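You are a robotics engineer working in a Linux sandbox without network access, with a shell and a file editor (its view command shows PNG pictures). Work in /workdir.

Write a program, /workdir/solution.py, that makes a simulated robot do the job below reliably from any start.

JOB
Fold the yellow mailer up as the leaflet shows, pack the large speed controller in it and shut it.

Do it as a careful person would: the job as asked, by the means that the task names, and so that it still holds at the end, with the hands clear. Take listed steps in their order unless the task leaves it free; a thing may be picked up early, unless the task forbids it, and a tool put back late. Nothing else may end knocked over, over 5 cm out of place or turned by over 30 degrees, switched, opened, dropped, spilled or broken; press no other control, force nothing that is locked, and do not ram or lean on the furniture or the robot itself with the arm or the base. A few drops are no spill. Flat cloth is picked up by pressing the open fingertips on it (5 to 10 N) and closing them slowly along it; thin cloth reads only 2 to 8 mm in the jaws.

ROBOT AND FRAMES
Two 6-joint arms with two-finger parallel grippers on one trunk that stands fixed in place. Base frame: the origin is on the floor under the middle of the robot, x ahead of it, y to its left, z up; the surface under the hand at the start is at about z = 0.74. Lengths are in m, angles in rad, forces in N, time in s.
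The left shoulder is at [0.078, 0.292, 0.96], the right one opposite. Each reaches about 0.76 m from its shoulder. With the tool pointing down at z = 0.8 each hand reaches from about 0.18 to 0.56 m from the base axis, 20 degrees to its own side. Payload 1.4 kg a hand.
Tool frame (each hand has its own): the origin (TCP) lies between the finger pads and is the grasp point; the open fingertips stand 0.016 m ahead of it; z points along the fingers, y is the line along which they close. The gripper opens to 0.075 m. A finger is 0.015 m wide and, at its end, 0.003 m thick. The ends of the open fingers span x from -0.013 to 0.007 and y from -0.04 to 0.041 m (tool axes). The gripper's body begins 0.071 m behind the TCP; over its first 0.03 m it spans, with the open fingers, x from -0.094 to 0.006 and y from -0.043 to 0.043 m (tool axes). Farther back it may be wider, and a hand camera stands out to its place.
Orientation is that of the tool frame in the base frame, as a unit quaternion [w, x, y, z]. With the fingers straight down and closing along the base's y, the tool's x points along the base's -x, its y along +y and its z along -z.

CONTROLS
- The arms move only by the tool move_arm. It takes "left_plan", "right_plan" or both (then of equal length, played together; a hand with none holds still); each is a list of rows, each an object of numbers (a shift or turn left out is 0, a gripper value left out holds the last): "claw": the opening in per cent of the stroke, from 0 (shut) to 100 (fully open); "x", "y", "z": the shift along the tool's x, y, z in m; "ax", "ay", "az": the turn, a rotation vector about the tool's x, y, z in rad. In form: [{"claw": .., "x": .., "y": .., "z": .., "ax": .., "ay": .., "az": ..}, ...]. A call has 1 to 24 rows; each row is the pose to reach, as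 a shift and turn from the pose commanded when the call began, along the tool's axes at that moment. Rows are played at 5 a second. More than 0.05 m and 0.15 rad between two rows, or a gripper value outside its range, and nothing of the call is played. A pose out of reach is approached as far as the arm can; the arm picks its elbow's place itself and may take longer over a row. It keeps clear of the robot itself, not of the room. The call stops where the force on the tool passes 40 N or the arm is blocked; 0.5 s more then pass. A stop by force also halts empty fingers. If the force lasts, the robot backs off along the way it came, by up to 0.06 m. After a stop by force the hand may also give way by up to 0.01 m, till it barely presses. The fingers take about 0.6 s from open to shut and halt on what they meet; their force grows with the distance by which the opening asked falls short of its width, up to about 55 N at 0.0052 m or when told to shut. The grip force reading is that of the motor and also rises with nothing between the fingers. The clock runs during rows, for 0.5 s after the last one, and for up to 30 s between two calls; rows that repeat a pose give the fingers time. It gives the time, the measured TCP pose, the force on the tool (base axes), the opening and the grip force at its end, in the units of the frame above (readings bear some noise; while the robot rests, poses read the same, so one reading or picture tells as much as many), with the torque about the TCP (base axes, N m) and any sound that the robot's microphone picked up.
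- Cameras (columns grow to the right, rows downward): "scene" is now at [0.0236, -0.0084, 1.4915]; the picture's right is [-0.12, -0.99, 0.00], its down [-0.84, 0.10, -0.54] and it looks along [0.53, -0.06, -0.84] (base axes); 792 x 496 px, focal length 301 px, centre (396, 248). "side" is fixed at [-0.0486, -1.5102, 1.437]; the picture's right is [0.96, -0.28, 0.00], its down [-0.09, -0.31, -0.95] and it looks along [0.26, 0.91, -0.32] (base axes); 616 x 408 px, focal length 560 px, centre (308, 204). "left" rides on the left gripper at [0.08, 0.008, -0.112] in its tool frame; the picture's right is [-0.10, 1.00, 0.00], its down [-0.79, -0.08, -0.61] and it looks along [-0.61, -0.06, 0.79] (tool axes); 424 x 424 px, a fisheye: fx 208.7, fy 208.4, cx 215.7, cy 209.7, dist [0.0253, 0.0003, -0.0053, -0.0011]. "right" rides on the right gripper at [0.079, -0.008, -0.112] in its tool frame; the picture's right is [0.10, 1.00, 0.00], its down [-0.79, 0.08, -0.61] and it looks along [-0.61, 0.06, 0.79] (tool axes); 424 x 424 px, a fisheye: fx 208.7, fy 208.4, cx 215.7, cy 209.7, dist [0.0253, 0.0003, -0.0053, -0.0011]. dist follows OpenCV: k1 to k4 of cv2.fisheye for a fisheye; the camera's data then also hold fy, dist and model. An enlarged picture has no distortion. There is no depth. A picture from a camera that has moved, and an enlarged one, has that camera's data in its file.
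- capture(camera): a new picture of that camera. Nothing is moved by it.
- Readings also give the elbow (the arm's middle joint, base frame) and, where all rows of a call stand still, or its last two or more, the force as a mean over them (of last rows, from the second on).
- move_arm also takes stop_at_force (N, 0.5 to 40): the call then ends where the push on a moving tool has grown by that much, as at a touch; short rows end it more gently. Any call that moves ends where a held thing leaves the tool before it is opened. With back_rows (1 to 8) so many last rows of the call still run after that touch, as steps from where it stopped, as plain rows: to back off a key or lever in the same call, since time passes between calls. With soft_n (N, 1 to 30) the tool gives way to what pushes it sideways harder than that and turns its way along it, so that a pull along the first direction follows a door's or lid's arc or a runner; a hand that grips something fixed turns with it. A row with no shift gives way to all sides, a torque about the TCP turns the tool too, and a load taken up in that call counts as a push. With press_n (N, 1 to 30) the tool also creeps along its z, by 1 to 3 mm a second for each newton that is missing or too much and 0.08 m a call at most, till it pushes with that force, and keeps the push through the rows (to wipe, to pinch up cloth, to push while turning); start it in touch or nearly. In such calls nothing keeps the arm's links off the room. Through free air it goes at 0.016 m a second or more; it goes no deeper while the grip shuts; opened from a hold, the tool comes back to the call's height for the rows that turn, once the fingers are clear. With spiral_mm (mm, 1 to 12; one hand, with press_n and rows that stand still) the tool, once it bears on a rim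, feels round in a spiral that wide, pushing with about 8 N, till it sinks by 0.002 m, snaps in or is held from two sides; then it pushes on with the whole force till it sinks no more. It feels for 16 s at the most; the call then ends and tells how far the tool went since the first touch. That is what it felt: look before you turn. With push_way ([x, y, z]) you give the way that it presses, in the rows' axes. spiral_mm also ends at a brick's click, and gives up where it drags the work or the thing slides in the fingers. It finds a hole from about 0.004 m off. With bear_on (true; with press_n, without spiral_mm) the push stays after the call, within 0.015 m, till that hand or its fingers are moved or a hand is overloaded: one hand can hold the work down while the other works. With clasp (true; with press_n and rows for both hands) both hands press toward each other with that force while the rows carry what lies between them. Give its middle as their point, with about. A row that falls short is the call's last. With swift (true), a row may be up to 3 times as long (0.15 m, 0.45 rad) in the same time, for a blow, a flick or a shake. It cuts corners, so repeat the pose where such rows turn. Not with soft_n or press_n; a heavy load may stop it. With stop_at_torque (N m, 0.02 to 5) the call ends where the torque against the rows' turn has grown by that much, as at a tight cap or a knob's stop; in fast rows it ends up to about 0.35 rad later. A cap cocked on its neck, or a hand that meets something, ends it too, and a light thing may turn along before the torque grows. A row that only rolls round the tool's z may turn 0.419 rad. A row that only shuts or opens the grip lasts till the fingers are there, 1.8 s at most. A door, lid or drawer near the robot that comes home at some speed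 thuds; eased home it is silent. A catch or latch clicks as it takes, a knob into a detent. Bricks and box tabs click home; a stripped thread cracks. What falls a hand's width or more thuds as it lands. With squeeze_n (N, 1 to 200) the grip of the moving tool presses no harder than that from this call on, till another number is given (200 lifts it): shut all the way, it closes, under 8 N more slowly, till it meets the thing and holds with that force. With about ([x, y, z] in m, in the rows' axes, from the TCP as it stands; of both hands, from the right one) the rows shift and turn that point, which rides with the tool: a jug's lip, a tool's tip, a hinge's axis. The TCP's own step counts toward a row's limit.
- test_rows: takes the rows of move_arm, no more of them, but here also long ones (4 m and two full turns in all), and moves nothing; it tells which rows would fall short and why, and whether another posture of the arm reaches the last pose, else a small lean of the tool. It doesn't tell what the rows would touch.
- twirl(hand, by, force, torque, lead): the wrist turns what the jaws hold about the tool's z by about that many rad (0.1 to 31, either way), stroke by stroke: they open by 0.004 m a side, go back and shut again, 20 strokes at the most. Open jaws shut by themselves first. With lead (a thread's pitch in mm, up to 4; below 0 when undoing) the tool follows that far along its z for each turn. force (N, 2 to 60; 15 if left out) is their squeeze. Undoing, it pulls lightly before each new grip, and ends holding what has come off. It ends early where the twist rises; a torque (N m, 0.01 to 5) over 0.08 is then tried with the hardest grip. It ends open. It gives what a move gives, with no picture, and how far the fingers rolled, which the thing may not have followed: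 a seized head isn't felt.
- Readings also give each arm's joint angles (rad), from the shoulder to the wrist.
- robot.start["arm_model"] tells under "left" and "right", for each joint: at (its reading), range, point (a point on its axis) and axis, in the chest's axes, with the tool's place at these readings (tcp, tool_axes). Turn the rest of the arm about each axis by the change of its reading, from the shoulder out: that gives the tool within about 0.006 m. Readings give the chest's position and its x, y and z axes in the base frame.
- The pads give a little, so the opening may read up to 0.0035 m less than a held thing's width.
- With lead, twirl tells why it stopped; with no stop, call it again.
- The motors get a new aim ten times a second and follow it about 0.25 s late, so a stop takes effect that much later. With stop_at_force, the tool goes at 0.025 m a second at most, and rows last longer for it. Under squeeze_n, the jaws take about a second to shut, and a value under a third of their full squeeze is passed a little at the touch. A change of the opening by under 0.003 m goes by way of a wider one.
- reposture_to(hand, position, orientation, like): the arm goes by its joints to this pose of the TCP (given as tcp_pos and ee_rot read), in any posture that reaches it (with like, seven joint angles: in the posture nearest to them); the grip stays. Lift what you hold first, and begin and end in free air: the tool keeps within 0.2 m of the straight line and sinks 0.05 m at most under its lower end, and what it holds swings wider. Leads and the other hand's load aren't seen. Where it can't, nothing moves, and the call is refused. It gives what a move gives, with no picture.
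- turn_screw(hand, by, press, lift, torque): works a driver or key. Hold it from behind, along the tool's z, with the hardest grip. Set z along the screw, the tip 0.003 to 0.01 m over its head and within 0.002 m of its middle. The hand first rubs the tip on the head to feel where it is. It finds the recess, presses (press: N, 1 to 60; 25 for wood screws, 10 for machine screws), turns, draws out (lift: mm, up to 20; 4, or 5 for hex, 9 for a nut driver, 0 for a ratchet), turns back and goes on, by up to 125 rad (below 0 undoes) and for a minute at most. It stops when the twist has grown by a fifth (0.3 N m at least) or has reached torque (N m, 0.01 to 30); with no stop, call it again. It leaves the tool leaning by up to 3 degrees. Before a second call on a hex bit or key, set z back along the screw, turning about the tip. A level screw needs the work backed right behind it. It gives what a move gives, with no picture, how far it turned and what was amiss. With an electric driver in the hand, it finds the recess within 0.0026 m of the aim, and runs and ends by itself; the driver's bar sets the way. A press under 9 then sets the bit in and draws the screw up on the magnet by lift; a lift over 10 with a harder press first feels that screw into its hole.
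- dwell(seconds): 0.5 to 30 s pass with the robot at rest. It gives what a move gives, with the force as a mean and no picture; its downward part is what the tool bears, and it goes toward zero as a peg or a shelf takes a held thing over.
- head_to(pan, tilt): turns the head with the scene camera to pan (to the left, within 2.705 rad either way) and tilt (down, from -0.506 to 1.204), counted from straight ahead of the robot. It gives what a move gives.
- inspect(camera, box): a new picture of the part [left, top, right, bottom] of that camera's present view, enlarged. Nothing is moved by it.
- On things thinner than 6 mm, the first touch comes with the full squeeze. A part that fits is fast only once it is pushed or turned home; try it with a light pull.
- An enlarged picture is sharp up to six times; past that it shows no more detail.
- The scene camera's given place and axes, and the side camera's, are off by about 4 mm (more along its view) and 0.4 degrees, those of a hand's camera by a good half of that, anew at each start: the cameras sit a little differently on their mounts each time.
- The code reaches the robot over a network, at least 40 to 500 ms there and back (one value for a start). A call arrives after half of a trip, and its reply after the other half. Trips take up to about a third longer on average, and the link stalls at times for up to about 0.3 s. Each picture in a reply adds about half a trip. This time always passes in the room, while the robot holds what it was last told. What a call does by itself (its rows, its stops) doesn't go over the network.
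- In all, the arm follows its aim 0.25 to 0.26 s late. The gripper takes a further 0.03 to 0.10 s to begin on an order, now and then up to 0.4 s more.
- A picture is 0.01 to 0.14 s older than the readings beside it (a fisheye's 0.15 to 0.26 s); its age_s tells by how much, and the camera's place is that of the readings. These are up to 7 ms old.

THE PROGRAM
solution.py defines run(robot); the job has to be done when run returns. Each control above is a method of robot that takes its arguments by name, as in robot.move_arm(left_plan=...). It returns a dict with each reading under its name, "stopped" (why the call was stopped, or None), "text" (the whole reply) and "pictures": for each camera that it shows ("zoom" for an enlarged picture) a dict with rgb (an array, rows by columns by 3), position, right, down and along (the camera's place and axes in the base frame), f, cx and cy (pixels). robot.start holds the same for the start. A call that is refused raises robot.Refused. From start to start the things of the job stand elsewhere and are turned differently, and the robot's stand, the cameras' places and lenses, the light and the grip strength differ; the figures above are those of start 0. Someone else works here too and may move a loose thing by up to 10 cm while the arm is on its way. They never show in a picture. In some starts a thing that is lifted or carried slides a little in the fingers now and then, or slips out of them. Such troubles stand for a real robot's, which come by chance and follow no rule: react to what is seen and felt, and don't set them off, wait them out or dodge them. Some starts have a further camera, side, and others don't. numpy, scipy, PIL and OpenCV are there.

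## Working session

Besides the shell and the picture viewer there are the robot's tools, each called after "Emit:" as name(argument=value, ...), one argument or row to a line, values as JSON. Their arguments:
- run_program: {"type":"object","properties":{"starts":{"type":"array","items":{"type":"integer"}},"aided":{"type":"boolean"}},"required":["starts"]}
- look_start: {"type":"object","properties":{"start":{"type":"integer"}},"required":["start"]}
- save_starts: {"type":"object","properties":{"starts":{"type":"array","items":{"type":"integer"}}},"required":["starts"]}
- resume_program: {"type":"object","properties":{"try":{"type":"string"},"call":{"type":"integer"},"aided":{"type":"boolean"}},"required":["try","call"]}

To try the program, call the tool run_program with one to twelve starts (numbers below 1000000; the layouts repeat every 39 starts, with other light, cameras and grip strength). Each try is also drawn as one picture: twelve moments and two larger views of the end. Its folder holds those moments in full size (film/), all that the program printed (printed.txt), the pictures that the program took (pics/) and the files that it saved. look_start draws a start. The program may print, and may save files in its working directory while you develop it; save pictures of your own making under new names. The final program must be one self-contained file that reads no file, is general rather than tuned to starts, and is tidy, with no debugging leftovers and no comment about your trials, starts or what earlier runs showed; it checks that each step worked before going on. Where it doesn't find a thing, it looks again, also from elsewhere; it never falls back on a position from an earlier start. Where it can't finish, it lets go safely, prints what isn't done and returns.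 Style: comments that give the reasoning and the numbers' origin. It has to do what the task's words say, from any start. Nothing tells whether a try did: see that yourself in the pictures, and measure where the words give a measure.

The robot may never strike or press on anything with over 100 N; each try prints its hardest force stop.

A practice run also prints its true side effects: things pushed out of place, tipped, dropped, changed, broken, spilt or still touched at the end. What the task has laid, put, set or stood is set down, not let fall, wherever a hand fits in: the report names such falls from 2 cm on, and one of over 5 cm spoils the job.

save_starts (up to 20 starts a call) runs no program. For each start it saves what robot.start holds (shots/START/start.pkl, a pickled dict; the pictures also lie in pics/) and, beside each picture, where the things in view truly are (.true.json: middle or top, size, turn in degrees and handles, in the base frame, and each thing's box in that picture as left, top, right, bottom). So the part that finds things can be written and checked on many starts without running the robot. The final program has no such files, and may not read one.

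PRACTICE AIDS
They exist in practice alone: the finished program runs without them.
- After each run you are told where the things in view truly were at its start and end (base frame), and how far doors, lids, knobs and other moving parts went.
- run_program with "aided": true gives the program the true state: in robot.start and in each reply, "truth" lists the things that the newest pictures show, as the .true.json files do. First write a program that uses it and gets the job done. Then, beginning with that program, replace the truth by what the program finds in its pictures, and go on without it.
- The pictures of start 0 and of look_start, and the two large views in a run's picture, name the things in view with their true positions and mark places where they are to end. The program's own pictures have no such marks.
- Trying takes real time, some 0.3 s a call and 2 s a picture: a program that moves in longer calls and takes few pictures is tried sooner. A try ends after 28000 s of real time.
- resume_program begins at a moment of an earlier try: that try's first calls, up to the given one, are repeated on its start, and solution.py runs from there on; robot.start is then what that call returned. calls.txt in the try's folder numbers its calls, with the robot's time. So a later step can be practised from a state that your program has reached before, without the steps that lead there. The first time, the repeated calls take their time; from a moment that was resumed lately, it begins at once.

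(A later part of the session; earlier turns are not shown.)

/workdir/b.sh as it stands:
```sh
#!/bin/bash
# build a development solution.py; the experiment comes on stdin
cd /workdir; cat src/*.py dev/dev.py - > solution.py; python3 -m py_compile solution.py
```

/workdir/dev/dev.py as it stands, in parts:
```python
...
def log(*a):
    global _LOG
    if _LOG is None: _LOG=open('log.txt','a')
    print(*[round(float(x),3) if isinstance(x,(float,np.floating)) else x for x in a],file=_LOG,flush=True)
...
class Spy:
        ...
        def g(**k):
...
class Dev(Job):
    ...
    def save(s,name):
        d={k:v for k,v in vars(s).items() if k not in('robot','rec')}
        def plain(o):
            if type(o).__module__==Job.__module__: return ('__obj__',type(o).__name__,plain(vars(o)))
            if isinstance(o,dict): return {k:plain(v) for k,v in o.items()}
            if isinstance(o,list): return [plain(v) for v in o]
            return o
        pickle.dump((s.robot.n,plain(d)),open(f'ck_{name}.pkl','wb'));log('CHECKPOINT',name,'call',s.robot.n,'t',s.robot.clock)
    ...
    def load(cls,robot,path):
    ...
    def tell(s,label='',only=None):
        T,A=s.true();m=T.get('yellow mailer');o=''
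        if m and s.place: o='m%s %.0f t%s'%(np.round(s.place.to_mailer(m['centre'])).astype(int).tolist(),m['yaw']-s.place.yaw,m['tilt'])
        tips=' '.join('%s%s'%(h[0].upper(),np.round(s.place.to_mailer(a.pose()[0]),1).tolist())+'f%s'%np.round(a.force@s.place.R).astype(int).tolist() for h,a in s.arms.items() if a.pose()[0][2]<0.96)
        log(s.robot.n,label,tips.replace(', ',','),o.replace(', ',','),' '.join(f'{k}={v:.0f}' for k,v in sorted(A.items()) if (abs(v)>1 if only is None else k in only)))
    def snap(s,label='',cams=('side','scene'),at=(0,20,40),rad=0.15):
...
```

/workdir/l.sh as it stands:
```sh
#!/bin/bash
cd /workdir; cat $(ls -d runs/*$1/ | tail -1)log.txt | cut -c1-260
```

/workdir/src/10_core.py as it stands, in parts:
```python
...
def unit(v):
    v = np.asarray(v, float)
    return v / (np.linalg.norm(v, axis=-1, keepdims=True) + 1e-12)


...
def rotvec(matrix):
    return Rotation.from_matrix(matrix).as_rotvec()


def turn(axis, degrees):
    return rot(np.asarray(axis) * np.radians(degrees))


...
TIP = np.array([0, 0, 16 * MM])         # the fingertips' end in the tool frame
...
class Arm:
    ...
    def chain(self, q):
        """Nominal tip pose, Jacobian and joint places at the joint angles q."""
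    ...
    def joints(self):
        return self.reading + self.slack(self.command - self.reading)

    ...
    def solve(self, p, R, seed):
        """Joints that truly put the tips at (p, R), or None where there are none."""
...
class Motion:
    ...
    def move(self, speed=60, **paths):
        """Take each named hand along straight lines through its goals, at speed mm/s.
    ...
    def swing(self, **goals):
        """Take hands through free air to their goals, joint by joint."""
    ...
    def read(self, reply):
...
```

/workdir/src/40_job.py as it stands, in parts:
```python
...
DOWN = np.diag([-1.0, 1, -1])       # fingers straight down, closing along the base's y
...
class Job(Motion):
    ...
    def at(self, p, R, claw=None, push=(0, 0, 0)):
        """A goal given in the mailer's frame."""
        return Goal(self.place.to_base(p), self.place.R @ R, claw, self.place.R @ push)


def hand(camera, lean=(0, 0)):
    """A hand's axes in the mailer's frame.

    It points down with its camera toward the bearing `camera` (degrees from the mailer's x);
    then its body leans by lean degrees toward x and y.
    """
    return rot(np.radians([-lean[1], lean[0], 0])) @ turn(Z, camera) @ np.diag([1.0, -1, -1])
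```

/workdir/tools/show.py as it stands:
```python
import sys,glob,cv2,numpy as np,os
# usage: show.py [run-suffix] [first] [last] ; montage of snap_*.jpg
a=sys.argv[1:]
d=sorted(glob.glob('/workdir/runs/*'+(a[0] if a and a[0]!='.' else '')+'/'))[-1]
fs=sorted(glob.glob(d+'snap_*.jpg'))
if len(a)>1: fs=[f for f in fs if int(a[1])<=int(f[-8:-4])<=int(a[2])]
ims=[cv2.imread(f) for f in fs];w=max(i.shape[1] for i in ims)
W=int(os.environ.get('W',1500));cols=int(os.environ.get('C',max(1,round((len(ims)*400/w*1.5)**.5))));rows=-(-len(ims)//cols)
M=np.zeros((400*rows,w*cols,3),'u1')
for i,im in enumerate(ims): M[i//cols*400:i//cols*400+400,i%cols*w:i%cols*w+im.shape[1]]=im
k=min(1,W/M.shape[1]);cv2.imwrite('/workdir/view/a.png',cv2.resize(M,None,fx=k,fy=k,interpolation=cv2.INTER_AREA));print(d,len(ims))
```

View /workdir/view/a.png

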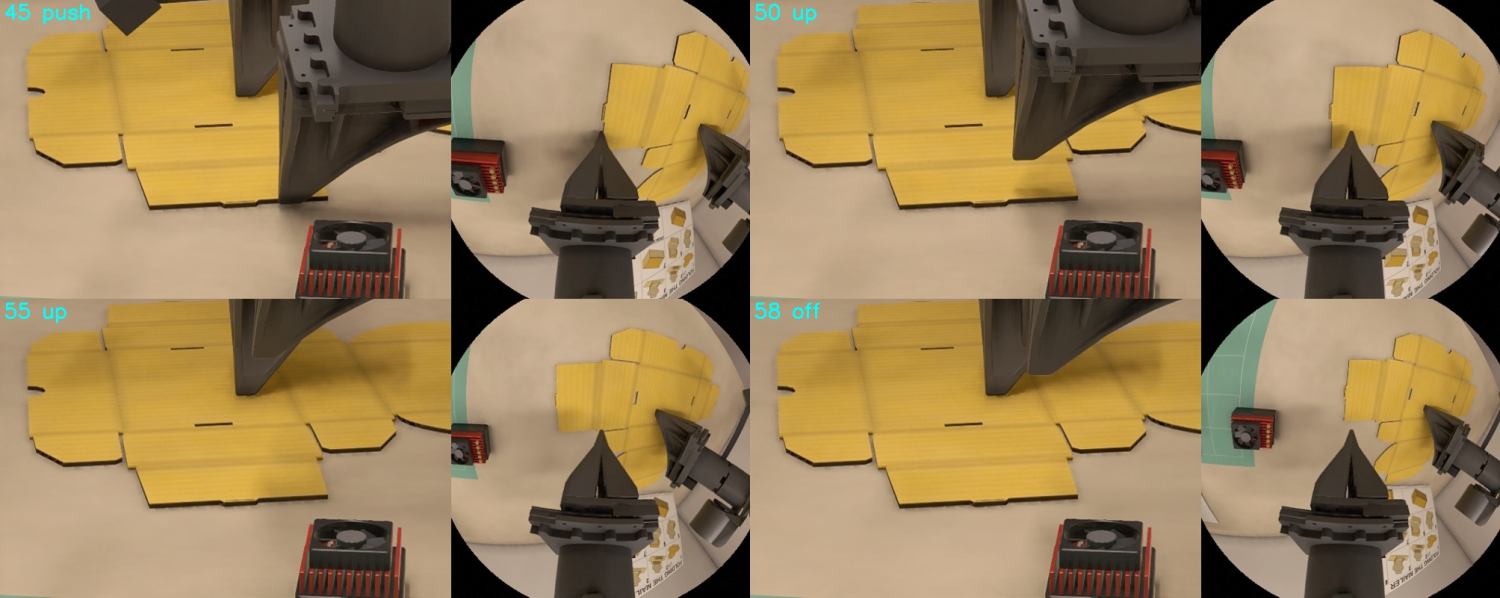

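```bash
cd /workdir; sed -i "s/f'{k}={v:.0f}' for k,v in sorted(A.items()) if (abs(v)>1 if/f'{k}={v:.1f}' if abs(v)<5 else f'{k}={v:.0f}' for k,v in sorted(A.items()) if (abs(v)>0.35 if/" dev/dev.py; ./b.sh <<'E'
RESUME='009_start28/ck_placed.pkl'
def experiment(j):
    RL=hand(270,(-25,0));RR=hand(270,(5,0))
    j.swing(left=j.at((10,25,50),RL,0),right=j.at((165,25,50),RR,100))
    j.move(40,left=j.at((10,25,6),RL),right=j.at((165,25,9),RR))
    j.move(20,left=j.at((10,25,5),RL,push=(0,0,-15)),right=j.at((165,25,5.3),RR,push=(0,0,-1)));j.tell()
    j.move(20,right=j.at((157,25,5.3),RR,push=(0,0,-1)));j.tell()
    j.move(20,right=j.at((157,25,5.3),RR,push=(-8,0,-1)));j.snap('push',('side','right'),at=(190,25,10),rad=.06)
    for a in (1,2,3,4,6,10,20,30):
        c,s=np.cos(np.radians(a)),np.sin(np.radians(a))
        f=8 if a<7 else 4
        j.move(10,right=j.at((83.3-37+110.5*c,25,5.3+110.5*s),RR,push=(-f*c,0,-f*s)));j.tell(a)
        if a in(4,30): j.snap('up',('side','right'),at=(190,25,10),rad=.06 if a<5 else .12)
    j.move(30,right=j.at((215,25,80),RR));j.snap('off',('side','right'),at=(150,0,10),rad=.12)
E
```

```text
(no output)
```

Emit:
resume_program(
  try="009_start28",
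  call=37,
  aided=true,
)

```text
start 28: the program ran to its end; ended at 102 s after 23 calls; force stops 0; side effects: return box is still touched; picture: runs/011_start28/film.png
truly, at the start (base frame, m): yellow mailer middle [0.406, 0.127, 0.741], turned -70.0 degrees; large speed controller middle [0.524, -0.156, 0.758], turned 98.0 degrees; yellow mailer inside top [0.41, 0.128, 0.743], turned -70.0 degrees; blue plug middle [0.372, -0.531, 0.746], turned -180.0 degrees; orange plug middle [0.317, -0.531, 0.746], turned -180.0 degrees; blue lead middle [0.375, -0.415, 0.743]; orange lead middle [0.32, -0.415, 0.743]; red plug middle [0.262, -0.529, 0.746], turned -180.0 degrees; red lead middle [0.265, -0.415, 0.743]; yellow mailer left front ear middle [0.299, 0.197, 0.741], turned to -0.0 degrees (shut 90.0, open 0.0); yellow mailer left outer wall middle [0.369, 0.23, 0.741], turned to -0.0 degrees (shut 90.0, open 0.0); yellow mailer front wall middle [0.333, 0.1, 0.741], turned to 0.0 degrees (shut 90.0, open 0.0); blue plug middle [0.372, -0.298, 0.746], turned 0.0 degrees; yellow mailer left wall top middle [0.359, 0.258, 0.741], turned to -0.0 degrees (shut 90.0, open 0.0); orange plug middle [0.317, -0.298, 0.746], turned 0.0 degrees; yellow mailer left inner wall middle [0.349, 0.285, 0.741], turned to -0.0 degrees (shut 90.0, open 0.0)
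truly, at the end (base frame, m): yellow mailer middle [0.388, 0.08, 0.741], turned -75.0 degrees; large speed controller middle [0.503, -0.226, 0.758], turned 91.0 degrees; yellow mailer inside top [0.391, 0.081, 0.743], turned -75.0 degrees; yellow mailer back wall middle [0.463, 0.1, 0.741], turned to 0.0 degrees (shut 90.0, open 0.0); yellow mailer right inner wall middle [0.431, -0.084, 0.742], turned to -0.3 degrees (shut 90.0, open 0.0); yellow mailer front wall middle [0.312, 0.06, 0.742], turned to 0.1 degrees (shut 90.0, open 0.0); yellow mailer right outer wall middle [0.416, -0.027, 0.742], turned to 0.3 degrees (shut 90.0, open 0.0); yellow mailer right back ear middle [0.488, 0.0, 0.742], turned to 0.0 degrees (shut 90.0, open 0.0); yellow mailer left outer wall middle [0.359, 0.186, 0.741], turned to 0.0 degrees (shut 90.0, open 0.0); yellow mailer right wall top middle [0.423, -0.056, 0.742], turned to -0.4 degrees (shut 90.0, open 0.0); yellow mailer left back ear middle [0.436, 0.198, 0.742], turned to 0.2 degrees (shut 90.0, open 0.0); yellow mailer lid middle [0.537, 0.119, 0.742], turned to -0.0 degrees (shut 90.0, open 0.0); yellow mailer right front ear middle [0.34, -0.039, 0.742], turned to 0.0 degrees (shut 90.0, open 0.0); yellow mailer left wall top middle [0.352, 0.215, 0.742], turned to -0.0 degrees (shut 90.0, open 0.0); yellow mailer left front ear middle [0.287, 0.159, 0.742], turned to 0.0 degrees (shut 90.0, open 0.0); yellow mailer right lid wing middle [0.561, 0.031, 0.742], turned to 0.0 degrees (shut 90.0, open 0.0)
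truly, parts that move: yellow mailer left front ear turns from 90 (shut) to 0 (open) degrees: -0 at the start, -0 to -0 on the way, 0 at the end; yellow mailer left outer wall turns from 90 (shut) to 0 (open) degrees: -0 at the start, -0 to -0 on the way, 0 at the end; yellow mailer front wall turns from 90 (shut) to 0 (open) degrees: 0 at the start, 0 to 0.1 on the way, 0.1 at the end; yellow mailer left wall top turns from 90 (shut) to 0 (open) degrees: -0 at the start, -0 to -0 on the way, -0 at the end; yellow mailer left inner wall turns from 90 (shut) to 0 (open) degrees: -0 at the start, -0 to -0 on the way, -0 at the end; yellow mailer right inner wall turns from 90 (shut) to 0 (open) degrees: 0 at the start, -0.3 to 6.4 on the way, -0.3 at the end; yellow mailer right wall top turns from 90 (shut) to 0 (open) degrees: 0 at the start, -0.4 to 7.1 on the way, -0.4 at the end; yellow mailer back wall turns from 90 (shut) to 0 (open) degrees: 0 at the start, 0 to 0 on the way, 0 at the end
```

```bash
cd /workdir; ./l.sh; python3 tools/show.py
```

```text
40  L[11.4,24.7,5.9]f[-1,-2,17] R[166.3,22.1,5.2]f[1,-7,1] m[1,2,1] 0 t0 
41  L[11.5,24.7,5.9]f[-1,-1,17] R[158.4,23.6,5.7]f[2,-6,0] m[1,2,1] 0 t0 
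45 snap push L[11.2,24.8,5.9]f[0,-1,17] R[157.7,24.8,4.7]f[8,0,2] m[0,2,1] 0 t0 
46 1 L[11.1,24.6,5.9]f[-1,-2,18] R[157.5,25.1,4.9]f[8,3,-1] m[0,2,1] 0 t0 
47 2 L[10.8,24.5,5.9]f[-1,-2,17] R[157.8,25.0,7.6]f[8,-2,-2] m[0,2,1] 0 t0 rO=1.6
48 3 L[10.8,24.8,5.9]f[-2,-2,17] R[156.9,25.3,9.6]f[8,1,-2] m[0,2,1] 0 t0 rO=2.3 rT=0.4
49 4 L[10.6,24.7,5.9]f[0,-1,18] R[156.5,26.0,8.3]f[6,5,-1] m[0,2,1] 0 t0 rO=1.4 rT=0.5
51 snap up L[10.6,24.7,5.9]f[0,-1,18] R[156.5,26.0,8.3]f[6,5,-1] m[0,2,1] 0 t0 rO=1.4 rT=0.5
52 6 L[10.5,24.7,5.9]f[-1,-1,16] R[156.4,24.6,9.0]f[8,1,-2] m[-1,2,1] 0 t0 rO=1.9 rT=0.5
53 10 L[10.3,24.7,5.9]f[-1,-2,17] R[155.2,24.6,16.3]f[4,0,-3] m[-1,2,1] 0 t0 rI=2.0 rO=3.6 rT=2.3
54 20 L[10.4,24.8,5.8]f[-2,-2,17] R[151.3,25.0,33.4]f[3,2,-2] m[-1,2,1] 0 t0 rI=6 rO=8 rT=7
55 30 L[10.5,24.7,5.9]f[-1,-2,16] R[123.5,21.1,53.4]f[0,-1,-2] m[-1,2,1] 0 t0 rO=0.4 rT=-0.4
57 snap up L[10.5,24.7,5.9]f[-1,-2,16] R[123.5,21.1,53.4]f[0,-1,-2] m[-1,2,1] 0 t0 rO=0.4 rT=-0.4
60 snap off L[10.5,24.6,5.9]f[0,-1,16] R[211.9,20.2,74.4]f[-2,7,-1] m[-1,2,1] 0 t0 rT=-0.4
/workdir/runs/011_start28/ 4
```

```bash
cd /workdir; ./b.sh <<'E'
RESUME='009_start28/ck_placed.pkl'
def experiment(j):
    RL=hand(200,(-25,15));RR=hand(0,(0,-8))
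    def fin(p,R,push=(0,0,0)):  # outer finger's inner face at p
        y=R[:,1]*np.sign(R[1,1])
        return j.at(np.array(p)+37.5*y,R,100,push)
    j.swing(left=j.at((25,45,50),RL,0),right=fin((30,-112,50),RR))
    j.move(40,left=j.at((25,45,8),RL),right=fin((30,-112,6),RR))
    j.move(20,left=j.at((25,45,7),RL,push=(0,0,-18)),right=fin((30,-112,2),RR,push=(0,0,-2)));j.tell()
    j.move(20,right=fin((30,-104,2),RR,push=(0,0,-2)));j.tell()
    j.move(20,right=fin((30,-104,2),RR,push=(0,10,-2)));j.snap('push',('side','right'),at=(30,-90,10),rad=.06)
    for a in (5,10,20,30,40,50,60,70):
        c,s=np.cos(np.radians(a)),np.sin(np.radians(a))
        f=10 if a<45 else 5
        j.move(15,right=fin((30,-51.5-53*c,2+53*s),RR,push=(0,f*c+2*s,-f*s+2*c)));j.tell(a)
        if a in(30,70): j.snap('up',('side','right'),at=(30,-80,20),rad=.08)
    j.move(30,right=fin((30,-115,70),RR));j.snap('off',('side','right'),at=(30,-80,20),rad=.08)
    j.robot.dwell(seconds=5);j.tell()
    j.save('f')
E
```

```text
(no output)
```

Emit:
resume_program(
  try="009_start28",
  call=37,
  aided=true,
)

```text
start 28: the program ran to its end; ended at 82 s after 5 calls; force stops 0; side effects: return box is still touched; return box front is still touched; picture: runs/012_start28/film.png
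truly, at the start (base frame, m): yellow mailer middle [0.406, 0.127, 0.741], turned -70.0 degrees; large speed controller middle [0.524, -0.156, 0.758], turned 98.0 degrees; yellow mailer inside top [0.41, 0.128, 0.743], turned -70.0 degrees; blue plug middle [0.372, -0.531, 0.746], turned -180.0 degrees; orange plug middle [0.317, -0.531, 0.746], turned -180.0 degrees; blue lead middle [0.375, -0.415, 0.743]; orange lead middle [0.32, -0.415, 0.743]; red plug middle [0.262, -0.529, 0.746], turned -180.0 degrees; red lead middle [0.265, -0.415, 0.743]; yellow mailer left front ear middle [0.299, 0.197, 0.741], turned to -0.0 degrees (shut 90.0, open 0.0); yellow mailer left outer wall middle [0.369, 0.23, 0.741], turned to -0.0 degrees (shut 90.0, open 0.0); yellow mailer front wall middle [0.333, 0.1, 0.741], turned to 0.0 degrees (shut 90.0, open 0.0); blue plug middle [0.372, -0.298, 0.746], turned 0.0 degrees; yellow mailer left wall top middle [0.359, 0.258, 0.741], turned to -0.0 degrees (shut 90.0, open 0.0); orange plug middle [0.317, -0.298, 0.746], turned 0.0 degrees; yellow mailer left inner wall middle [0.349, 0.285, 0.741], turned to -0.0 degrees (shut 90.0, open 0.0)
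truly, at the end (base frame, m): yellow mailer middle [0.388, 0.078, 0.741], turned -75.0 degrees; large speed controller middle [0.524, -0.156, 0.758], turned 98.0 degrees; yellow mailer inside top [0.392, 0.079, 0.743], turned -75.0 degrees; yellow mailer front wall middle [0.313, 0.059, 0.742], turned to 0.1 degrees (shut 90.0, open 0.0); yellow mailer back wall middle [0.464, 0.098, 0.741], turned to 0.0 degrees (shut 90.0, open 0.0); yellow mailer right front ear middle [0.34, -0.04, 0.742], turned to 0.0 degrees (shut 90.0, open 0.0); yellow mailer right back ear middle [0.488, -0.001, 0.742], turned to 0.0 degrees (shut 90.0, open 0.0); yellow mailer right outer wall middle [0.416, -0.028, 0.742], turned to 0.0 degrees (shut 90.0, open 0.0); yellow mailer lid middle [0.537, 0.118, 0.742], turned to -0.0 degrees (shut 90.0, open 0.0); yellow mailer left back ear middle [0.436, 0.197, 0.742], turned to 0.2 degrees (shut 90.0, open 0.0); yellow mailer right lid wing middle [0.561, 0.03, 0.742], turned to 0.0 degrees (shut 90.0, open 0.0); yellow mailer right wall top middle [0.424, -0.057, 0.742], turned to 0.0 degrees (shut 90.0, open 0.0); yellow mailer left front ear middle [0.288, 0.158, 0.742], turned to 0.0 degrees (shut 90.0, open 0.0); yellow mailer left outer wall middle [0.36, 0.185, 0.742], turned to 0.0 degrees (shut 90.0, open 0.0); yellow mailer left lid wing middle [0.515, 0.206, 0.742], turned to 0.1 degrees (shut 90.0, open 0.0); yellow mailer right inner wall middle [0.431, -0.085, 0.742], turned to 0.0 degrees (shut 90.0, open 0.0)
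truly, parts that move: yellow mailer left front ear turns from 90 (shut) to 0 (open) degrees: -0 at the start, -0 to -0 on the way, 0 at the end; yellow mailer left outer wall turns from 90 (shut) to 0 (open) degrees: -0 at the start, -0 to -0 on the way, 0 at the end; yellow mailer front wall turns from 90 (shut) to 0 (open) degrees: 0 at the start, 0 to 0.1 on the way, 0.1 at the end; yellow mailer left wall top turns from 90 (shut) to 0 (open) degrees: -0 at the start, -0 to -0 on the way, -0 at the end; yellow mailer left inner wall turns from 90 (shut) to 0 (open) degrees: -0 at the start, -0 to -0 on the way, -0 at the end; yellow mailer back wall turns from 90 (shut) to 0 (open) degrees: 0 at the start, 0 to 0 on the way, 0 at the end; yellow mailer right front ear turns from 90 (shut) to 0 (open) degrees: 0 at the start, 0 to 0 on the way, 0 at the end; yellow mailer right back ear turns from 90 (shut) to 0 (open) degrees: 0 at the start, 0 to 0 on the way, 0 at the end
ine 267, in follow
    self.play({h: [plan[i] for i in part] for h, plan in plans.items()})
    ~~~~~~~~~^^^^^^^^^^^^^^^^^^^^^^^^^^^^^^^^^^^^^^^^^^^^^^^^^^^^^^^^^^^
  File "solution.py", line 294, in play
    raise Failed(reply["stopped"] or "a hand fell short")
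<run_path>.Failed: a hand fell short
```

```bash
cd /workdir; ./l.sh; python3 tools/show.py
```

```text
40  L[27.4,45.1,7.4]f[-1,-3,19] R[28.2,-75.8,6.2]f[2,-4,3] m[1,2,1] 0 t0 
41  L[27.4,45.1,7.5]f[-1,-2,18] R[29.3,-74.7,5.2]f[2,-4,2] m[1,2,1] 0 t0 
  !! 42 ['right hand out of reach, approached as far as the arm can: row 2 (row 2: the arm would meet the other arm; short by 0.019 m and 0.07 rad)']
Traceback (most recent call last):
  File "solution.py", line 647, in run
    try: experiment(j)
         ~~~~~~~~~~^^^
  File "solution.py", line 661, in experiment
    j.move(20,right=fin((30,-104,2),RR,push=(0,10,-2)));j.snap('push',('side','right'),at=(30,-90,10),rad=.06)
    ~~~~~~^^^^^^^^^^^^^^^^^^^^^^^^^^^^^^^^^^^^^^^^^^^^^
  File "solution.py", line 233, in move
    self.follow(tracks)
    ~~~~~~~~~~~^^^^^^^^
  File "solution.py", line 642, in follow
    super().follow(tracks,*a,**k)
    ~~~~~~~~~~~~~~^^^^^^^^^^^^^^^
  File "solution.py", line 267, in follow
    self.play({h: [plan[i] for i in part] for h, plan in plans.items()})
    ~~~~~~~~~^^^^^^^^^^^^^^^^^^^^^^^^^^^^^^^^^^^^^^^^^^^^^^^^^^^^^^^^^^^
  File "solution.py", line 294, in play
    raise Failed(reply["stopped"] or "a hand fell short")
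<run_path>.Failed: a hand fell short

Traceback (most recent call last):
  File "/workdir/tools/show.py", line 7, in <module>
    ims=[cv2.imread(f) for f in fs];w=max(i.shape[1] for i in ims)
                                      ~~~^^^^^^^^^^^^^^^^^^^^^^^^^
ValueError: max() iterable argument is empty
```

```bash
cd /workdir; ./b.sh <<'E'
RESUME='009_start28/ck_placed.pkl'
def rows(arm,poses):
    p0,R0=arm.chain(arm.command)[:2]
    return [dict(zip(("x","y","z","ax","ay","az"),map(float,np.r_[R0.T@(p-R@TIP-p0)+TIP,rotvec(R0.T@R)]))) for p,R in poses]
def experiment(j):
    L,R=j.arms['left'],j.arms['right']
    rng=np.random.default_rng(0);out=[]
    t0=time.time()
    while len(out)<260:
        c=np.array([rng.uniform(.3,.45),rng.uniform(-.08,.08),.8])
        RL=turn(X,-rng.uniform(-5,50))@turn(Y,rng.uniform(-35,25))@turn(Z,rng.uniform(-150,70))@DOWN
        RR=turn(X,rng.uniform(-5,50))@turn(Y,rng.uniform(-35,25))@turn(Z,-rng.uniform(-150,70))@DOWN
        if len(out)<2: RL=RR=DOWN
        d=unit([rng.normal()*.4,-1,rng.normal()*.3]);o=np.array([rng.normal()*.04,0,rng.normal()*.04])
        ps=[c+o+d*s for s in np.linspace(.27,-.05,24)]
        if L.solve(c,RL,L.joints()) is None or R.solve(ps[0],RR,R.joints()) is None or R.solve(ps[-1],RR,R.joints()) is None: continue
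        r=j.robot.test_rows(left_plan=rows(L,[(c,RL)]*24),right_plan=rows(R,[(p,RR) for p in ps]))
        if len(out)<4: log({k:v for k,v in r.items() if k!='truth'})
        out.append((c,RL,ps,RR,r['text']))
    log(time.time()-t0)
    pickle.dump(out,open('probe.pkl','wb'))
E
```

```text
(no output)
```

Emit:
resume_program(
  try="009_start28",
  call=37,
  aided=true,
)

```text
start 28: the program ran to its end; ended at 95 s after 260 calls; force stops 0; side effects: none; picture: runs/013_start28/film.png
truly, at the start (base frame, m): yellow mailer middle [0.406, 0.127, 0.741], turned -70.0 degrees; large speed controller middle [0.524, -0.156, 0.758], turned 98.0 degrees; yellow mailer inside top [0.41, 0.128, 0.743], turned -70.0 degrees; blue plug middle [0.372, -0.531, 0.746], turned -180.0 degrees; orange plug middle [0.317, -0.531, 0.746], turned -180.0 degrees; blue lead middle [0.375, -0.415, 0.743]; orange lead middle [0.32, -0.415, 0.743]; red plug middle [0.262, -0.529, 0.746], turned -180.0 degrees; red lead middle [0.265, -0.415, 0.743]; yellow mailer left front ear middle [0.299, 0.197, 0.741], turned to -0.0 degrees (shut 90.0, open 0.0); yellow mailer left outer wall middle [0.369, 0.23, 0.741], turned to -0.0 degrees (shut 90.0, open 0.0); yellow mailer front wall middle [0.333, 0.1, 0.741], turned to 0.0 degrees (shut 90.0, open 0.0); blue plug middle [0.372, -0.298, 0.746], turned 0.0 degrees; yellow mailer left wall top middle [0.359, 0.258, 0.741], turned to -0.0 degrees (shut 90.0, open 0.0); orange plug middle [0.317, -0.298, 0.746], turned 0.0 degrees; yellow mailer left inner wall middle [0.349, 0.285, 0.741], turned to -0.0 degrees (shut 90.0, open 0.0)
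truly, at the end (base frame, m): yellow mailer middle [0.388, 0.078, 0.742], turned -75.0 degrees; large speed controller middle [0.524, -0.156, 0.758], turned 98.0 degrees; yellow mailer inside top [0.392, 0.079, 0.743], turned -75.0 degrees; red lead middle [0.265, -0.415, 0.743]; red plug middle [0.262, -0.301, 0.746], turned 0.0 degrees; orange lead middle [0.32, -0.415, 0.743]; orange plug middle [0.317, -0.298, 0.746], turned 0.0 degrees; blue lead middle [0.375, -0.415, 0.743]; blue plug middle [0.372, -0.298, 0.746], turned 0.0 degrees; red plug middle [0.262, -0.529, 0.746], turned -180.0 degrees; orange plug middle [0.317, -0.531, 0.746], turned -180.0 degrees; yellow mailer left inner wall middle [0.345, 0.242, 0.742], turned to -0.0 degrees (shut 90.0, open 0.0); blue plug middle [0.372, -0.531, 0.746], turned -180.0 degrees; yellow mailer left wall top middle [0.352, 0.214, 0.742], turned to -0.0 degrees (shut 90.0, open 0.0); yellow mailer left outer wall middle [0.36, 0.185, 0.742], turned to 0.0 degrees (shut 90.0, open 0.0); yellow mailer left front ear middle [0.288, 0.158, 0.742], turned to 0.0 degrees (shut 90.0, open 0.0)
truly, parts that move: yellow mailer left front ear turns from 90 (shut) to 0 (open) degrees: -0 at the start, -0 to -0 on the way, 0 at the end; yellow mailer left outer wall turns from 90 (shut) to 0 (open) degrees: -0 at the start, -0 to -0 on the way, 0 at the end; yellow mailer front wall turns from 90 (shut) to 0 (open) degrees: 0 at the start, 0 to 0 on the way, 0 at the end; yellow mailer left wall top turns from 90 (shut) to 0 (open) degrees: -0 at the start, -0 to -0 on the way, -0 at the end; yellow mailer left inner wall turns from 90 (shut) to 0 (open) degrees: -0 at the start, -0 to -0 on the way, -0 at the end
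```

```bash
cd /workdir; cut -c1-900 $(ls -d runs/*/|tail -1)log.txt
```

```text
{'stopped': None, 'text': 'right hand would fall short: row 12, 13, 14, 15, 16, 17, 18, 19, 20, 21, 22, 23, 24 (row 12: the arm would meet the other arm; short by 0.007 m and 0.0 rad; another posture of the arm reaches the last pose)', 'right hand would fall short': 'row 12, 13, 14, 15, 16, 17, 18, 19, 20, 21, 22, 23, 24 (row 12: the arm would meet the other arm; short by 0.007 m and 0.0 rad; another posture of the arm reaches the last pose)', 'pictures': {}}
{'stopped': None, 'text': 'right hand would fall short: row 12, 13, 14, 15, 16, 17, 18, 19, 20, 21, 22, 23, 24 (row 12: the arm would meet the other arm; short by 0.015 m and 0.0 rad; another posture of the arm reaches the last pose)', 'right hand would fall short': 'row 12, 13, 14, 15, 16, 17, 18, 19, 20, 21, 22, 23, 24 (row 12: the arm would meet the other arm; short by 0.015 m and 0.0 rad; another posture of the arm reaches the last pose)', 'pictures': {}}
{'stopped': None, 'text': 'right hand would fall short: row 17, 18, 19, 20, 21, 22, 23, 24 (row 17: the arm would meet the other arm; short by 0.011 m and 0.0 rad; no clear posture reaches the last pose from here; it does with the tool turned by [-0.244, 0.087, -0.07] rad about the base axes)', 'right hand would fall short': 'row 17, 18, 19, 20, 21, 22, 23, 24 (row 17: the arm would meet the other arm; short by 0.011 m and 0.0 rad; no clear posture reaches the last pose from here; it does with the tool turned by [-0.244, 0.087, -0.07] rad about the base axes)', 'pictures': {}}
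{'stopped': None, 'text': 'right hand would fall short: row 16, 17, 18, 19, 20, 21, 22, 23, 24 (row 16: the arm would meet the other arm; short by 0.005 m and 0.0 rad; another posture of the arm reaches the last pose)', 'right hand would fall short': 'row 16, 17, 18, 19, 20, 21, 22, 23, 24 (row 16: the arm would meet the other arm; short by 0.005 m and 0.0 rad; another posture of the arm reaches the last pose)', 'pictures': {}}
95.333
```

```bash
cd /workdir; cat > tools/lib.py <<'E'
import sys,glob,pickle,re
exec(''.join(open(f).read() for f in sorted(glob.glob('/workdir/src/*.py')))+open('/workdir/dev/dev.py').read())
def log(*a): print(*a)
class _R: start={};Refused=Exception
def loadj(p): return Dev.load(_R,p)
E
cat > exp/keepout.py <<'E'
exec(open('/workdir/tools/lib.py').read())
from scipy.spatial import cKDTree
j=loadj('009_start28/ck_placed.pkl');L,Rr=j.arms['left'],j.arms['right']
D=pickle.load(open('/workdir/runs/013_start28/probe.pkl','rb'))
S=[]
import collections
print(collections.Counter(re.sub(r'[-\d., ]+',' ',d[4])[:110] for d in D))
for c,RL,ps,RR,t in D:
    m=re.match(r'right hand would fall short: .*?\(row (\d+): the arm would meet the other arm; short by ([\d.]+) m',t)
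    if m and int(m[1])>1 and 'left hand' not in t:
        i=int(m[1])-1;p=ps[i]+unit(ps[0]-ps[1])*float(m[2]);S.append((c,RL,p,RR,float(m[2]),ps[i],ps[i-1]))
print(len(S),np.histogram([s[4] for s in S],bins=np.arange(0,.025,.002)))
parts={}
def box(x,y,z,st=4): return np.array(np.meshgrid(*[np.linspace(a,b,max(2,int((b-a)/st))) for a,b in(x,y,z)])).reshape(3,-1).T
f=[]
for u in np.arange(0,78,3):
    h=np.interp(u,[0,27,63,75],[2.2,7.7,23,23]);f.append(box((np.interp(u,[0,75],[-5,-94]),6),(-h,h),(-u,-u)))
parts['finger']=np.vstack(f);parts['rack']=box((-94,6),(-40,40),(-103,-78))
m=box((-72,-16),(-28,28),(-200,-103));parts['motor']=m[np.hypot(m[:,0]+44,m[:,1])<28.5]
parts['cam']=box((65,105),(-22,22),(-160,-118))
names=np.concatenate([[k]*len(v) for k,v in parts.items()]);P=np.vstack(list(parts.values()));T=cKDTree(P)
for c,RL,p,RR,*_ in S[:70]:
    Q=((P@RR.T+(p-c)*1000)@RL);d,i=T.query(Q[::2]);k=d.argmin()
    print('%.0f'%d[k],names[i[k]],P[i[k]].round(),names[2*k],P[2*k].round())
pickle.dump(S,open('/workdir/exp/keep.pkl','wb'))
for a in (L,Rr):
    p,R,J,at=a.chain(a.q0);print(((at-p)@R*1000), a.mount[0]*1000)
E
python3 exp/keepout.py
```

```text
Counter({'right hand would fall short: row (row : the arm would meet the other arm; short by m and rad; another posture ': 152, 'every row is in reach': 83, "right hand would fall short: row (row : the arm would meet the robot's body; short by m and rad; another postu": 18, 'right hand would fall short: row (row : the arm would meet the other arm; short by m and rad; no clear posture': 2, "right hand would fall short: row (row : the arm would meet the robot's body; short by m and rad; no clear post": 2, 'right hand would fall short: row (row : joint at its end ( is at the shoulder); short by m and rad; another po': 1, "left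 hand would fall short: row (row : the arm would meet the robot's body; short by m and rad; no clear postu": 1, 'right hand would fall short: row (row : joint at its end ( is at the shoulder); short by m and rad; no clear p': 1})
154 (array([ 0,  8, 35, 20, 16, 23, 19, 15, 18,  0,  0,  0]), array([0., 0., 0., 0., 0., 0., 0., 0., 0., 0., 0., 0., 0.]))
36 rack [-19. -40. -78.] rack [ -77.   40. -103.]
52 rack [ -94.  -40. -103.] rack [-94.  40. -83.]
0 cam [  78.  -13. -123.] motor [ -63.  -15. -141.]
1 finger [-83. -14. -69.] rack [  6.  19. -83.]
0 motor [ -20.   -6. -107.] cam [  65.   13. -123.]
14 finger [-58. -15. -45.] rack [ -94.  -40. -103.]
1 rack [-40.  40. -78.] rack [   2.   36. -103.]
29 cam [  65.  -22. -160.] finger [-62.  -7. -48.]
1 rack [  2. -36. -88.] rack [ -73.  -40. -103.]
0 rack [-52.  27. -98.] finger [-43.  12. -36.]
19 rack [-94.  40. -83.] rack [-31.  40. -83.]
0 rack [-52.  36. -88.] finger [-90.  14. -75.]
0 rack [  -2.   27. -103.] cam [  78.   22. -141.]
0 rack [ -6. -32. -93.] finger [-51.   2. -57.]
1 finger [-41. -15. -45.] finger [-90.   9. -72.]
1 rack [-44.  36. -98.] rack [-69.  40. -93.]
1 rack [  6. -32. -83.] finger [-11.  14. -42.]
37 motor [ -68.  -15. -145.] cam [ 105.   22. -123.]
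0 rack [ -2. -40. -83.] finger [-19.  -7. -24.]
53 cam [ 105.    0. -118.] motor [ -59.  -24. -183.]
0 motor [ -29.   19. -145.] cam [  83.   13. -160.]
2 finger [-76. -22. -60.] rack [ -40.   40. -103.]
0 finger [-39. -13. -51.] rack [   6.   40. -103.]
0 rack [-61. -15. -98.] rack [-86.  11. -93.]
0 finger [-61. -18. -72.] finger [  6.  18. -66.]
46 rack [ -2.  40. -78.] rack [ -94.   40. -103.]
0 finger [-86.  23. -75.] rack [-15. -36. -83.]
0 rack [-77.  -6. -98.] rack [-77.  40. -83.]
0 finger [ -3. -13. -51.] rack [-48. -40. -83.]
0 finger [-66. -18. -66.] finger [-79.  -5. -66.]
1 rack [  2. -40. -78.] finger [-69. -23. -72.]
0 finger [-60. -20. -57.] finger [-29. -13. -39.]
1 finger [-65.   5. -54.] rack [ -86.   23. -103.]
9 finger [-30. -10. -33.] rack [  6.  40. -83.]
32 finger [-9. -3. -3.] rack [  6.  40. -83.]
10 rack [-36.  40. -78.] rack [-94.  40. -93.]
11 rack [-65.  40. -78.] rack [ -27.   40. -103.]
0 finger [-57. -18. -51.] finger [-65.   9. -75.]
0 finger [-67. -14. -63.] rack [-94.  27. -83.]
23 rack [-82. -40. -78.] rack [ -36.   40. -103.]
6 rack [-94. -40. -78.] finger [  6.   3. -30.]
17 motor [ -46.   28. -166.] cam [ 105.   22. -123.]
45 rack [-69.  40. -78.] motor [ -68.   15. -192.]
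14 finger [-62.  17. -48.] rack [   6.   40. -103.]
1 finger [-30.  -8. -51.] rack [  2.  40. -93.]
0 finger [-38.   0. -54.] finger [-42. -22. -60.]
4 motor [ -63.   19. -149.] cam [ 105.   22. -123.]
0 rack [-11. -40. -83.] finger [-33.  12. -60.]
2 rack [-77.  40. -78.] rack [ -77.   40. -103.]
0 rack [-94.  36. -78.] finger [  2.   0. -75.]
0 rack [ -40.   36. -103.] rack [-90.  15. -93.]
0 finger [-58. -23. -66.] finger [-16.   8. -51.]
1 rack [ -90.   40. -103.] rack [-61.  40. -93.]
28 rack [-82. -40. -78.] rack [ -11.  -40. -103.]
29 motor [ -59.  -24. -183.] finger [-94. -14. -75.]
14 rack [-94.  40. -78.] rack [-44.  40. -93.]
63 rack [ -94.   40. -103.] finger [-44.  10. -33.]
0 finger [-15. -18. -75.] finger [-63. -17. -60.]
40 finger [-23.  -5. -15.] rack [ -94.  -40. -103.]
0 finger [-37. -18. -66.] finger [-16.   4.  -9.]
22 rack [ -90.  -40. -103.] finger [-76.  22. -60.]
1 finger [-50.  15. -45.] rack [-65.  32. -93.]
14 finger [-58.   0. -45.] rack [ -94.   40. -103.]
1 rack [-90. -40. -83.] rack [-40.  40. -93.]
1 rack [-40.  32. -78.] rack [-11.  40. -83.]
62 rack [   6.  -40. -103.] rack [-94. -40. -83.]
32 cam [ 105.   -9. -118.] motor [ -29.   24. -175.]
1 finger [  6.   3. -39.] rack [  6. -27. -83.]
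0 finger [-60. -20. -57.] finger [-83.  23. -66.]
0 finger [-15.   5. -45.] finger [ -3.  12. -36.]
[[ 225.8  113.9   59. ]
 [ 206.8  106.1   18.4]
 [ 187.   100.6 -244.9]
 [ -44.3    0.7 -256.3]
 [ -80.3  -15.7 -182.3]
 [ -44.     0.  -147. ]] [  79.7    7.4 -127.8]
[[ 300.2  188.7    8. ]
 [ 282.   178.2  -32.4]
 [ 178.5  118.1 -267.7]
 [ -43.5   -1.  -256.3]
 [ -78.8  -18.7 -182.3]
 [ -44.    -0.  -146.9]] [  78.9   -8.1 -128.2]
```

```bash
cd /workdir; cat > exp/keepout2.py <<'E'
exec(open('/workdir/tools/lib.py').read())
S=pickle.load(open('/workdir/exp/keep.pkl','rb'))
RL=np.array([s[1] for s in S]);RR=np.array([s[3] for s in S]);d=np.array([(s[2]-s[0])*1000 for s in S])
t=np.linspace(0,1,15)[:,None]
def dist(x,ret=False):
    n=x.reshape(-1,4);P=np.vstack([a+t*(b-a) for a,b in zip(n,n[1:])])
    A=np.einsum('nij,kj->nki',RL,P[:,:3]);B=np.einsum('nij,kj->nki',RR,P[:,:3])+d[:,None]
    M=np.linalg.norm(A[:,:,None]-B[:,None],axis=-1)-P[:,3][:,None]-P[:,3]
    if ret: return M
    return M.min((1,2))
x0=np.array([0,0,-16,0,0,0,-256,0.])
M=dist(x0,True)
for m in M[:40]: print(m.min().round(),np.unravel_index(m.argmin(),m.shape)[0],np.unravel_index(m.argmin(),m.shape)[1],end=' | ')
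for x0 in ([0,0,-16,40,-44,0,-147,45],[0,0,-16,40,0,0,-147,45],[0,0,-16,40,-20,0,-100,45,-44,0,-200,45]):
    f=least_squares(dist,np.array(x0,float),loss='soft_l1',f_scale=2);print('\n',f.x.reshape(-1,4),np.percentile(f.fun,[0,5,25,50,75,95,100]))
E
python3 exp/keepout2.py
```

```text
126.0 0 2 | 130.0 2 0 | 75.0 0 0 | 64.0 0 0 | 44.0 0 2 | 137.0 0 2 | 29.0 0 0 | 98.0 8 0 | 88.0 0 0 | 74.0 4 0 | 154.0 0 0 | 15.0 0 1 | 9.0 0 4 | 11.0 1 0 | 97.0 0 0 | 71.0 0 1 | 21.0 3 0 | 167.0 0 0 | 36.0 3 0 | 119.0 0 1 | 63.0 0 1 | 66.0 0 0 | 31.0 0 2 | 24.0 0 0 | 48.0 0 0 | 174.0 2 6 | 42.0 0 0 | 60.0 0 0 | 54.0 1 3 | 97.0 0 0 | 85.0 0 0 | 30.0 1 0 | 64.0 0 1 | 43.0 0 2 | 86.0 0 3 | 153.0 0 1 | 106.0 0 1 | 72.0 0 0 | 74.0 0 0 | 98.0 0 0 | 
 [[  17.1   -2.5   67.5  -17.9]
 [ -46.3   -1.8 -194.5   71.7]] [-28.5 -14.6  -7.9  -0.1  14.5  42.5  87.4]

 [[  40.4  -15.9  171.7  -53. ]
 [ -45.9   -1.2 -195.    72. ]] [-30.8 -14.3  -7.1  -0.   12.8  45.6  87.3]

 [[  75.7   10.1  -25.2   12.7]
 [ -72.2  -26.2  -32.7   -9. ]
 [ -44.    -0.6 -193.2   71.5]] [-40.8 -20.7  -6.7  -0.    7.6  26.8  60.8]
```

```bash
cd /workdir; cat > exp/keepout3.py <<'E'
exec(open('/workdir/tools/lib.py').read())
S=pickle.load(open('/workdir/exp/keep.pkl','rb'))
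j=loadj('009_start28/ck_placed.pkl');L,Rr=j.arms['left'],j.arms['right']
def nom(a,p,R):
    q=a.joints()
    for _ in range(40):
        n,nR,J,at=a.chain(q);s=np.linalg.solve(J,np.r_[p-n,rotvec(R@nR.T)]);q=q+s*min(1,.4/np.abs(s).max())
    return np.array([at[1],at[2],at[3],at[4],at[5],p+R@[-.044,0,-.1],p-R@TIP])*1000
A=np.array([nom(L,s[0],s[1]) for s in S]);B=np.array([nom(Rr,s[2],s[3]) for s in S])
t=np.linspace(0,1,10,endpoint=False)[:,None]
def pts(A): return np.concatenate([A[:,i,None]+t*(A[:,i+1]-A[:,i])[:,None] for i in range(A.shape[1]-1)]+[A[:,-1:]],1)
for sel in([0,1,2,3,4],[0,1,2,3],[0,1,2,4],[0,1,2,3,4,5]):
    M=np.linalg.norm(pts(A[:,sel])[:,:,None]-pts(B[:,sel])[:,None],axis=-1)
    print(sel,np.percentile(M.min((1,2)),[0,5,25,50,75,95,100]))
    if len(sel)==5:
        for m in M[:70]: print(m.min().round(),*np.unravel_index(m.argmin(),m.shape),end=' | ')
pickle.dump((A,B),open('/workdir/exp/keepAB.pkl','wb'))
E
python3 exp/keepout3.py 2>&1 | grep -v Warn
```

```text
[0, 1, 2, 3, 4] [ 48.4  87.3  93.4 101.4 113.2 155.9 188.1]
92.0 34 30 | 97.0 30 31 | 124.0 26 30 | 107.0 30 30 | 103.0 33 30 | 141.0 40 30 | 106.0 30 19 | 102.0 18 30 | 88.0 35 30 | 100.0 30 39 | 106.0 30 40 | 97.0 40 37 | 114.0 40 30 | 100.0 26 30 | 102.0 30 22 | 89.0 30 27 | 138.0 30 32 | 186.0 30 40 | 124.0 26 38 | 188.0 40 30 | 100.0 30 25 | 104.0 31 30 | 123.0 40 29 | 103.0 30 30 | 91.0 30 32 | 96.0 30 25 | 93.0 31 30 | 104.0 30 25 | 95.0 30 27 | 93.0 30 30 | 108.0 24 30 | 95.0 30 37 | 106.0 30 21 | 139.0 40 30 | 152.0 40 30 | 104.0 28 18 | 91.0 30 31 | 92.0 30 30 | 92.0 30 24 | 110.0 30 23 | 174.0 30 40 | 164.0 30 40 | 109.0 30 19 | 94.0 30 17 | 97.0 33 30 | 96.0 40 31 | 159.0 30 40 | 95.0 26 30 | 102.0 30 26 | 94.0 26 30 | 103.0 30 30 | 103.0 28 35 | 90.0 30 37 | 109.0 21 30 | 121.0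 30 38 | 95.0 30 30 | 144.0 30 40 | 91.0 33 30 | 145.0 40 30 | 121.0 30 40 | 119.0 30 40 | 101.0 34 30 | 122.0 40 30 | 92.0 30 30 | 89.0 30 33 | 115.0 30 30 | 180.0 40 30 | 143.0 40 30 | 93.0 30 28 | 98.0 31 30 | [0, 1, 2, 3] [ 48.4  90.1  94.7 103.2 121.7 177.3 211.2]
[0, 1, 2, 4] [ 63.3  99.2 110.4 121.5 135.5 180.4 215.6]
[0, 1, 2, 3, 4, 5] [ 43.8  55.8  79.8  93.4 104.2 137.3 185.8]
```

```bash
cd /workdir; cat >> exp/keepout3.py <<'E'
print()
from scipy.spatial import cKDTree
parts={}
def box(x,y,z,st=4): return np.array(np.meshgrid(*[np.linspace(a,b,max(2,int((b-a)/st))) for a,b in(x,y,z)])).reshape(3,-1).T
f=[]
for u in np.arange(0,78,3):
    h=np.interp(u,[0,27,63,75],[2.2,7.7,23,23]);f.append(box((np.interp(u,[0,75],[-5,-94]),6),(-h,h),(-u,-u)))
parts['finger']=np.vstack(f);parts['rack']=box((-94,6),(-40,40),(-103,-78))
m=box((-72,-16),(-28,28),(-147,-103));parts['motor']=m[np.hypot(m[:,0]+44,m[:,1])<28.5]
parts['cam']=box((65,105),(-22,22),(-160,-118))
names=np.concatenate([[k]*len(v) for k,v in parts.items()]);P=np.vstack(list(parts.values()));T=cKDTree(P)
PA,PB=pts(A[:,:5]),pts(B[:,:5]);M=np.linalg.norm(PA[:,:,None]-PB[:,None],axis=-1)
for s,a,b,m in zip(S,PA,PB,M):
    if m.min()<118: continue
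    d1,i1=T.query((b-s[0]*1000)@s[1]);d2,i2=T.query((a-s[2]*1000)@s[3])
    d,i=(d1,i1) if d1.min()<d2.min() else (d2,i2);k=d.argmin()
    Q=((P@s[3].T+(s[2]-s[0])*1000)@s[1]);g,gi=T.query(Q[::2]);gk=g.argmin()
    print('LL %.0f'%m.min(),*np.unravel_index(m.argmin(),m.shape),'GL %.0f'%d[k],k,names[i[k]],P[i[k]].round(),'GG %.0f'%g[gk],names[gi[gk]],names[2*gk])
E
python3 exp/keepout3.py 2>&1 | grep -v Warn | tail -n +5
```

```text
LL 124 26 30 GL 3 39 cam [  96.  -22. -118.] GG 0 cam motor
LL 141 40 30 GL 57 30 finger [-94.   9. -75.] GG 14 finger rack
LL 138 30 32 GL 25 21 cam [ 105.   22. -118.] GG 1 rack finger
LL 186 30 40 GL 37 30 cam [ 105.   22. -151.] GG 37 motor cam
LL 124 26 38 GL 37 30 finger [-94. -23. -75.] GG 0 rack finger
LL 188 40 30 GL 41 30 cam [ 105.   -4. -118.] GG 55 finger rack
LL 123 40 29 GL 31 30 rack [-94. -40. -78.] GG 0 finger rack
LL 139 40 30 GL 57 30 rack [-94. -40. -78.] GG 9 finger rack
LL 152 40 30 GL 63 30 finger [-94. -18. -75.] GG 32 finger rack
LL 174 30 40 GL 50 30 cam [ 105.   22. -118.] GG 6 rack finger
LL 164 30 40 GL 17 32 cam [ 105.   22. -123.] GG 23 motor cam
LL 159 30 40 GL 13 30 cam [ 105.   22. -160.] GG 5 motor cam
LL 121 30 38 GL 34 30 rack [-94. -40. -78.] GG 38 motor finger
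LL 144 30 40 GL 52 30 rack [-94.  40. -78.] GG 63 rack finger
LL 145 40 30 GL 54 29 rack [-94. -40. -78.] GG 40 finger rack
LL 121 30 40 GL 31 31 rack [-94. -36. -78.] GG 0 finger finger
LL 119 30 40 GL 52 31 rack [-94.  40. -98.] GG 22 rack finger
LL 122 40 30 GL 39 30 rack [-94. -40. -78.] GG 14 finger rack
LL 180 40 30 GL 27 30 cam [ 105.  -22. -118.] GG 41 cam motor
LL 143 40 30 GL 24 30 cam [  87.  -22. -118.] GG 1 finger rack
LL 136 40 30 GL 43 30 rack [-94. -40. -78.] GG 0 finger finger
LL 154 30 40 GL 12 28 cam [ 105.   22. -118.] GG 56 rack finger
LL 126 40 30 GL 48 31 finger [-94.   0. -75.] GG 13 finger rack
LL 127 30 40 GL 36 31 rack [-94.  40. -78.] GG 0 rack finger
LL 118 30 22 GL 2 39 cam [  92.   22. -132.] GG 0 finger finger
LL 132 30 40 GL 56 30 rack [  6.  40. -83.] GG 29 rack finger
LL 141 30 30 GL 3 40 cam [ 105.  -22. -123.] GG 1 cam motor
LL 125 19 35 GL 43 19 rack [-94.  40. -78.] GG 10 rack finger
LL 186 30 19 GL 40 30 cam [ 105.   -4. -146.] GG 21 rack cam
LL 166 40 30 GL 16 32 cam [ 105.  -22. -132.] GG 5 cam motor
LL 146 40 38 GL 4 40 cam [  96.  -22. -118.] GG 1 rack finger
LL 118 30 38 GL 13 32 cam [  74.   22. -160.] GG 8 motor cam
```

```bash
cd /workdir; ./b.sh <<'E'
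RESUME='009_start28/ck_placed.pkl'
def experiment(j):
    RL=hand(290,(-40,10));RR=hand(0,(3,-8))
    def fin(p,R,push=(0,0,0)):  # outer finger's inner face at p
        y=R[:,1]*np.sign(R[1,1])
        return j.at(np.array(p)+37.5*y,R,100,push)
    j.swing(left=j.at((28,55,50),RL,0),right=fin((30,-112,50),RR))
    j.move(40,left=j.at((28,55,8),RL),right=fin((30,-112,6),RR))
    j.move(20,left=j.at((28,55,7),RL,push=(0,0,-18)),right=fin((30,-112,2),RR,push=(0,0,-1)));j.tell()
    j.move(20,right=fin((30,-104,2),RR,push=(0,0,-1)));j.tell()
    j.move(20,right=fin((30,-104,2),RR,push=(0,10,-1)),left=j.at((28,55,7),RL,push=(0,-5,-18)));j.snap('push',('side','right'),at=(30,-90,10),rad=.06)
    for a in (5,10,20,30,40,50,60,70):
        c,s=np.cos(np.radians(a)),np.sin(np.radians(a))
        f=10 if a<45 else 5
        j.move(15,right=fin((30,-51.5-53*c,2+53*s),RR,push=(0,f*c+2*s,-f*s+2*c)));j.tell(a)
        if a in(30,70): j.snap('up',('side','right'),at=(30,-80,20),rad=.08)
    j.move(30,right=fin((30,-115,70),RR));j.snap('off',('side','right'),at=(30,-80,20),rad=.08)
    j.robot.dwell(seconds=5);j.tell()
    j.save('f')
E
```

```text
(no output)
```

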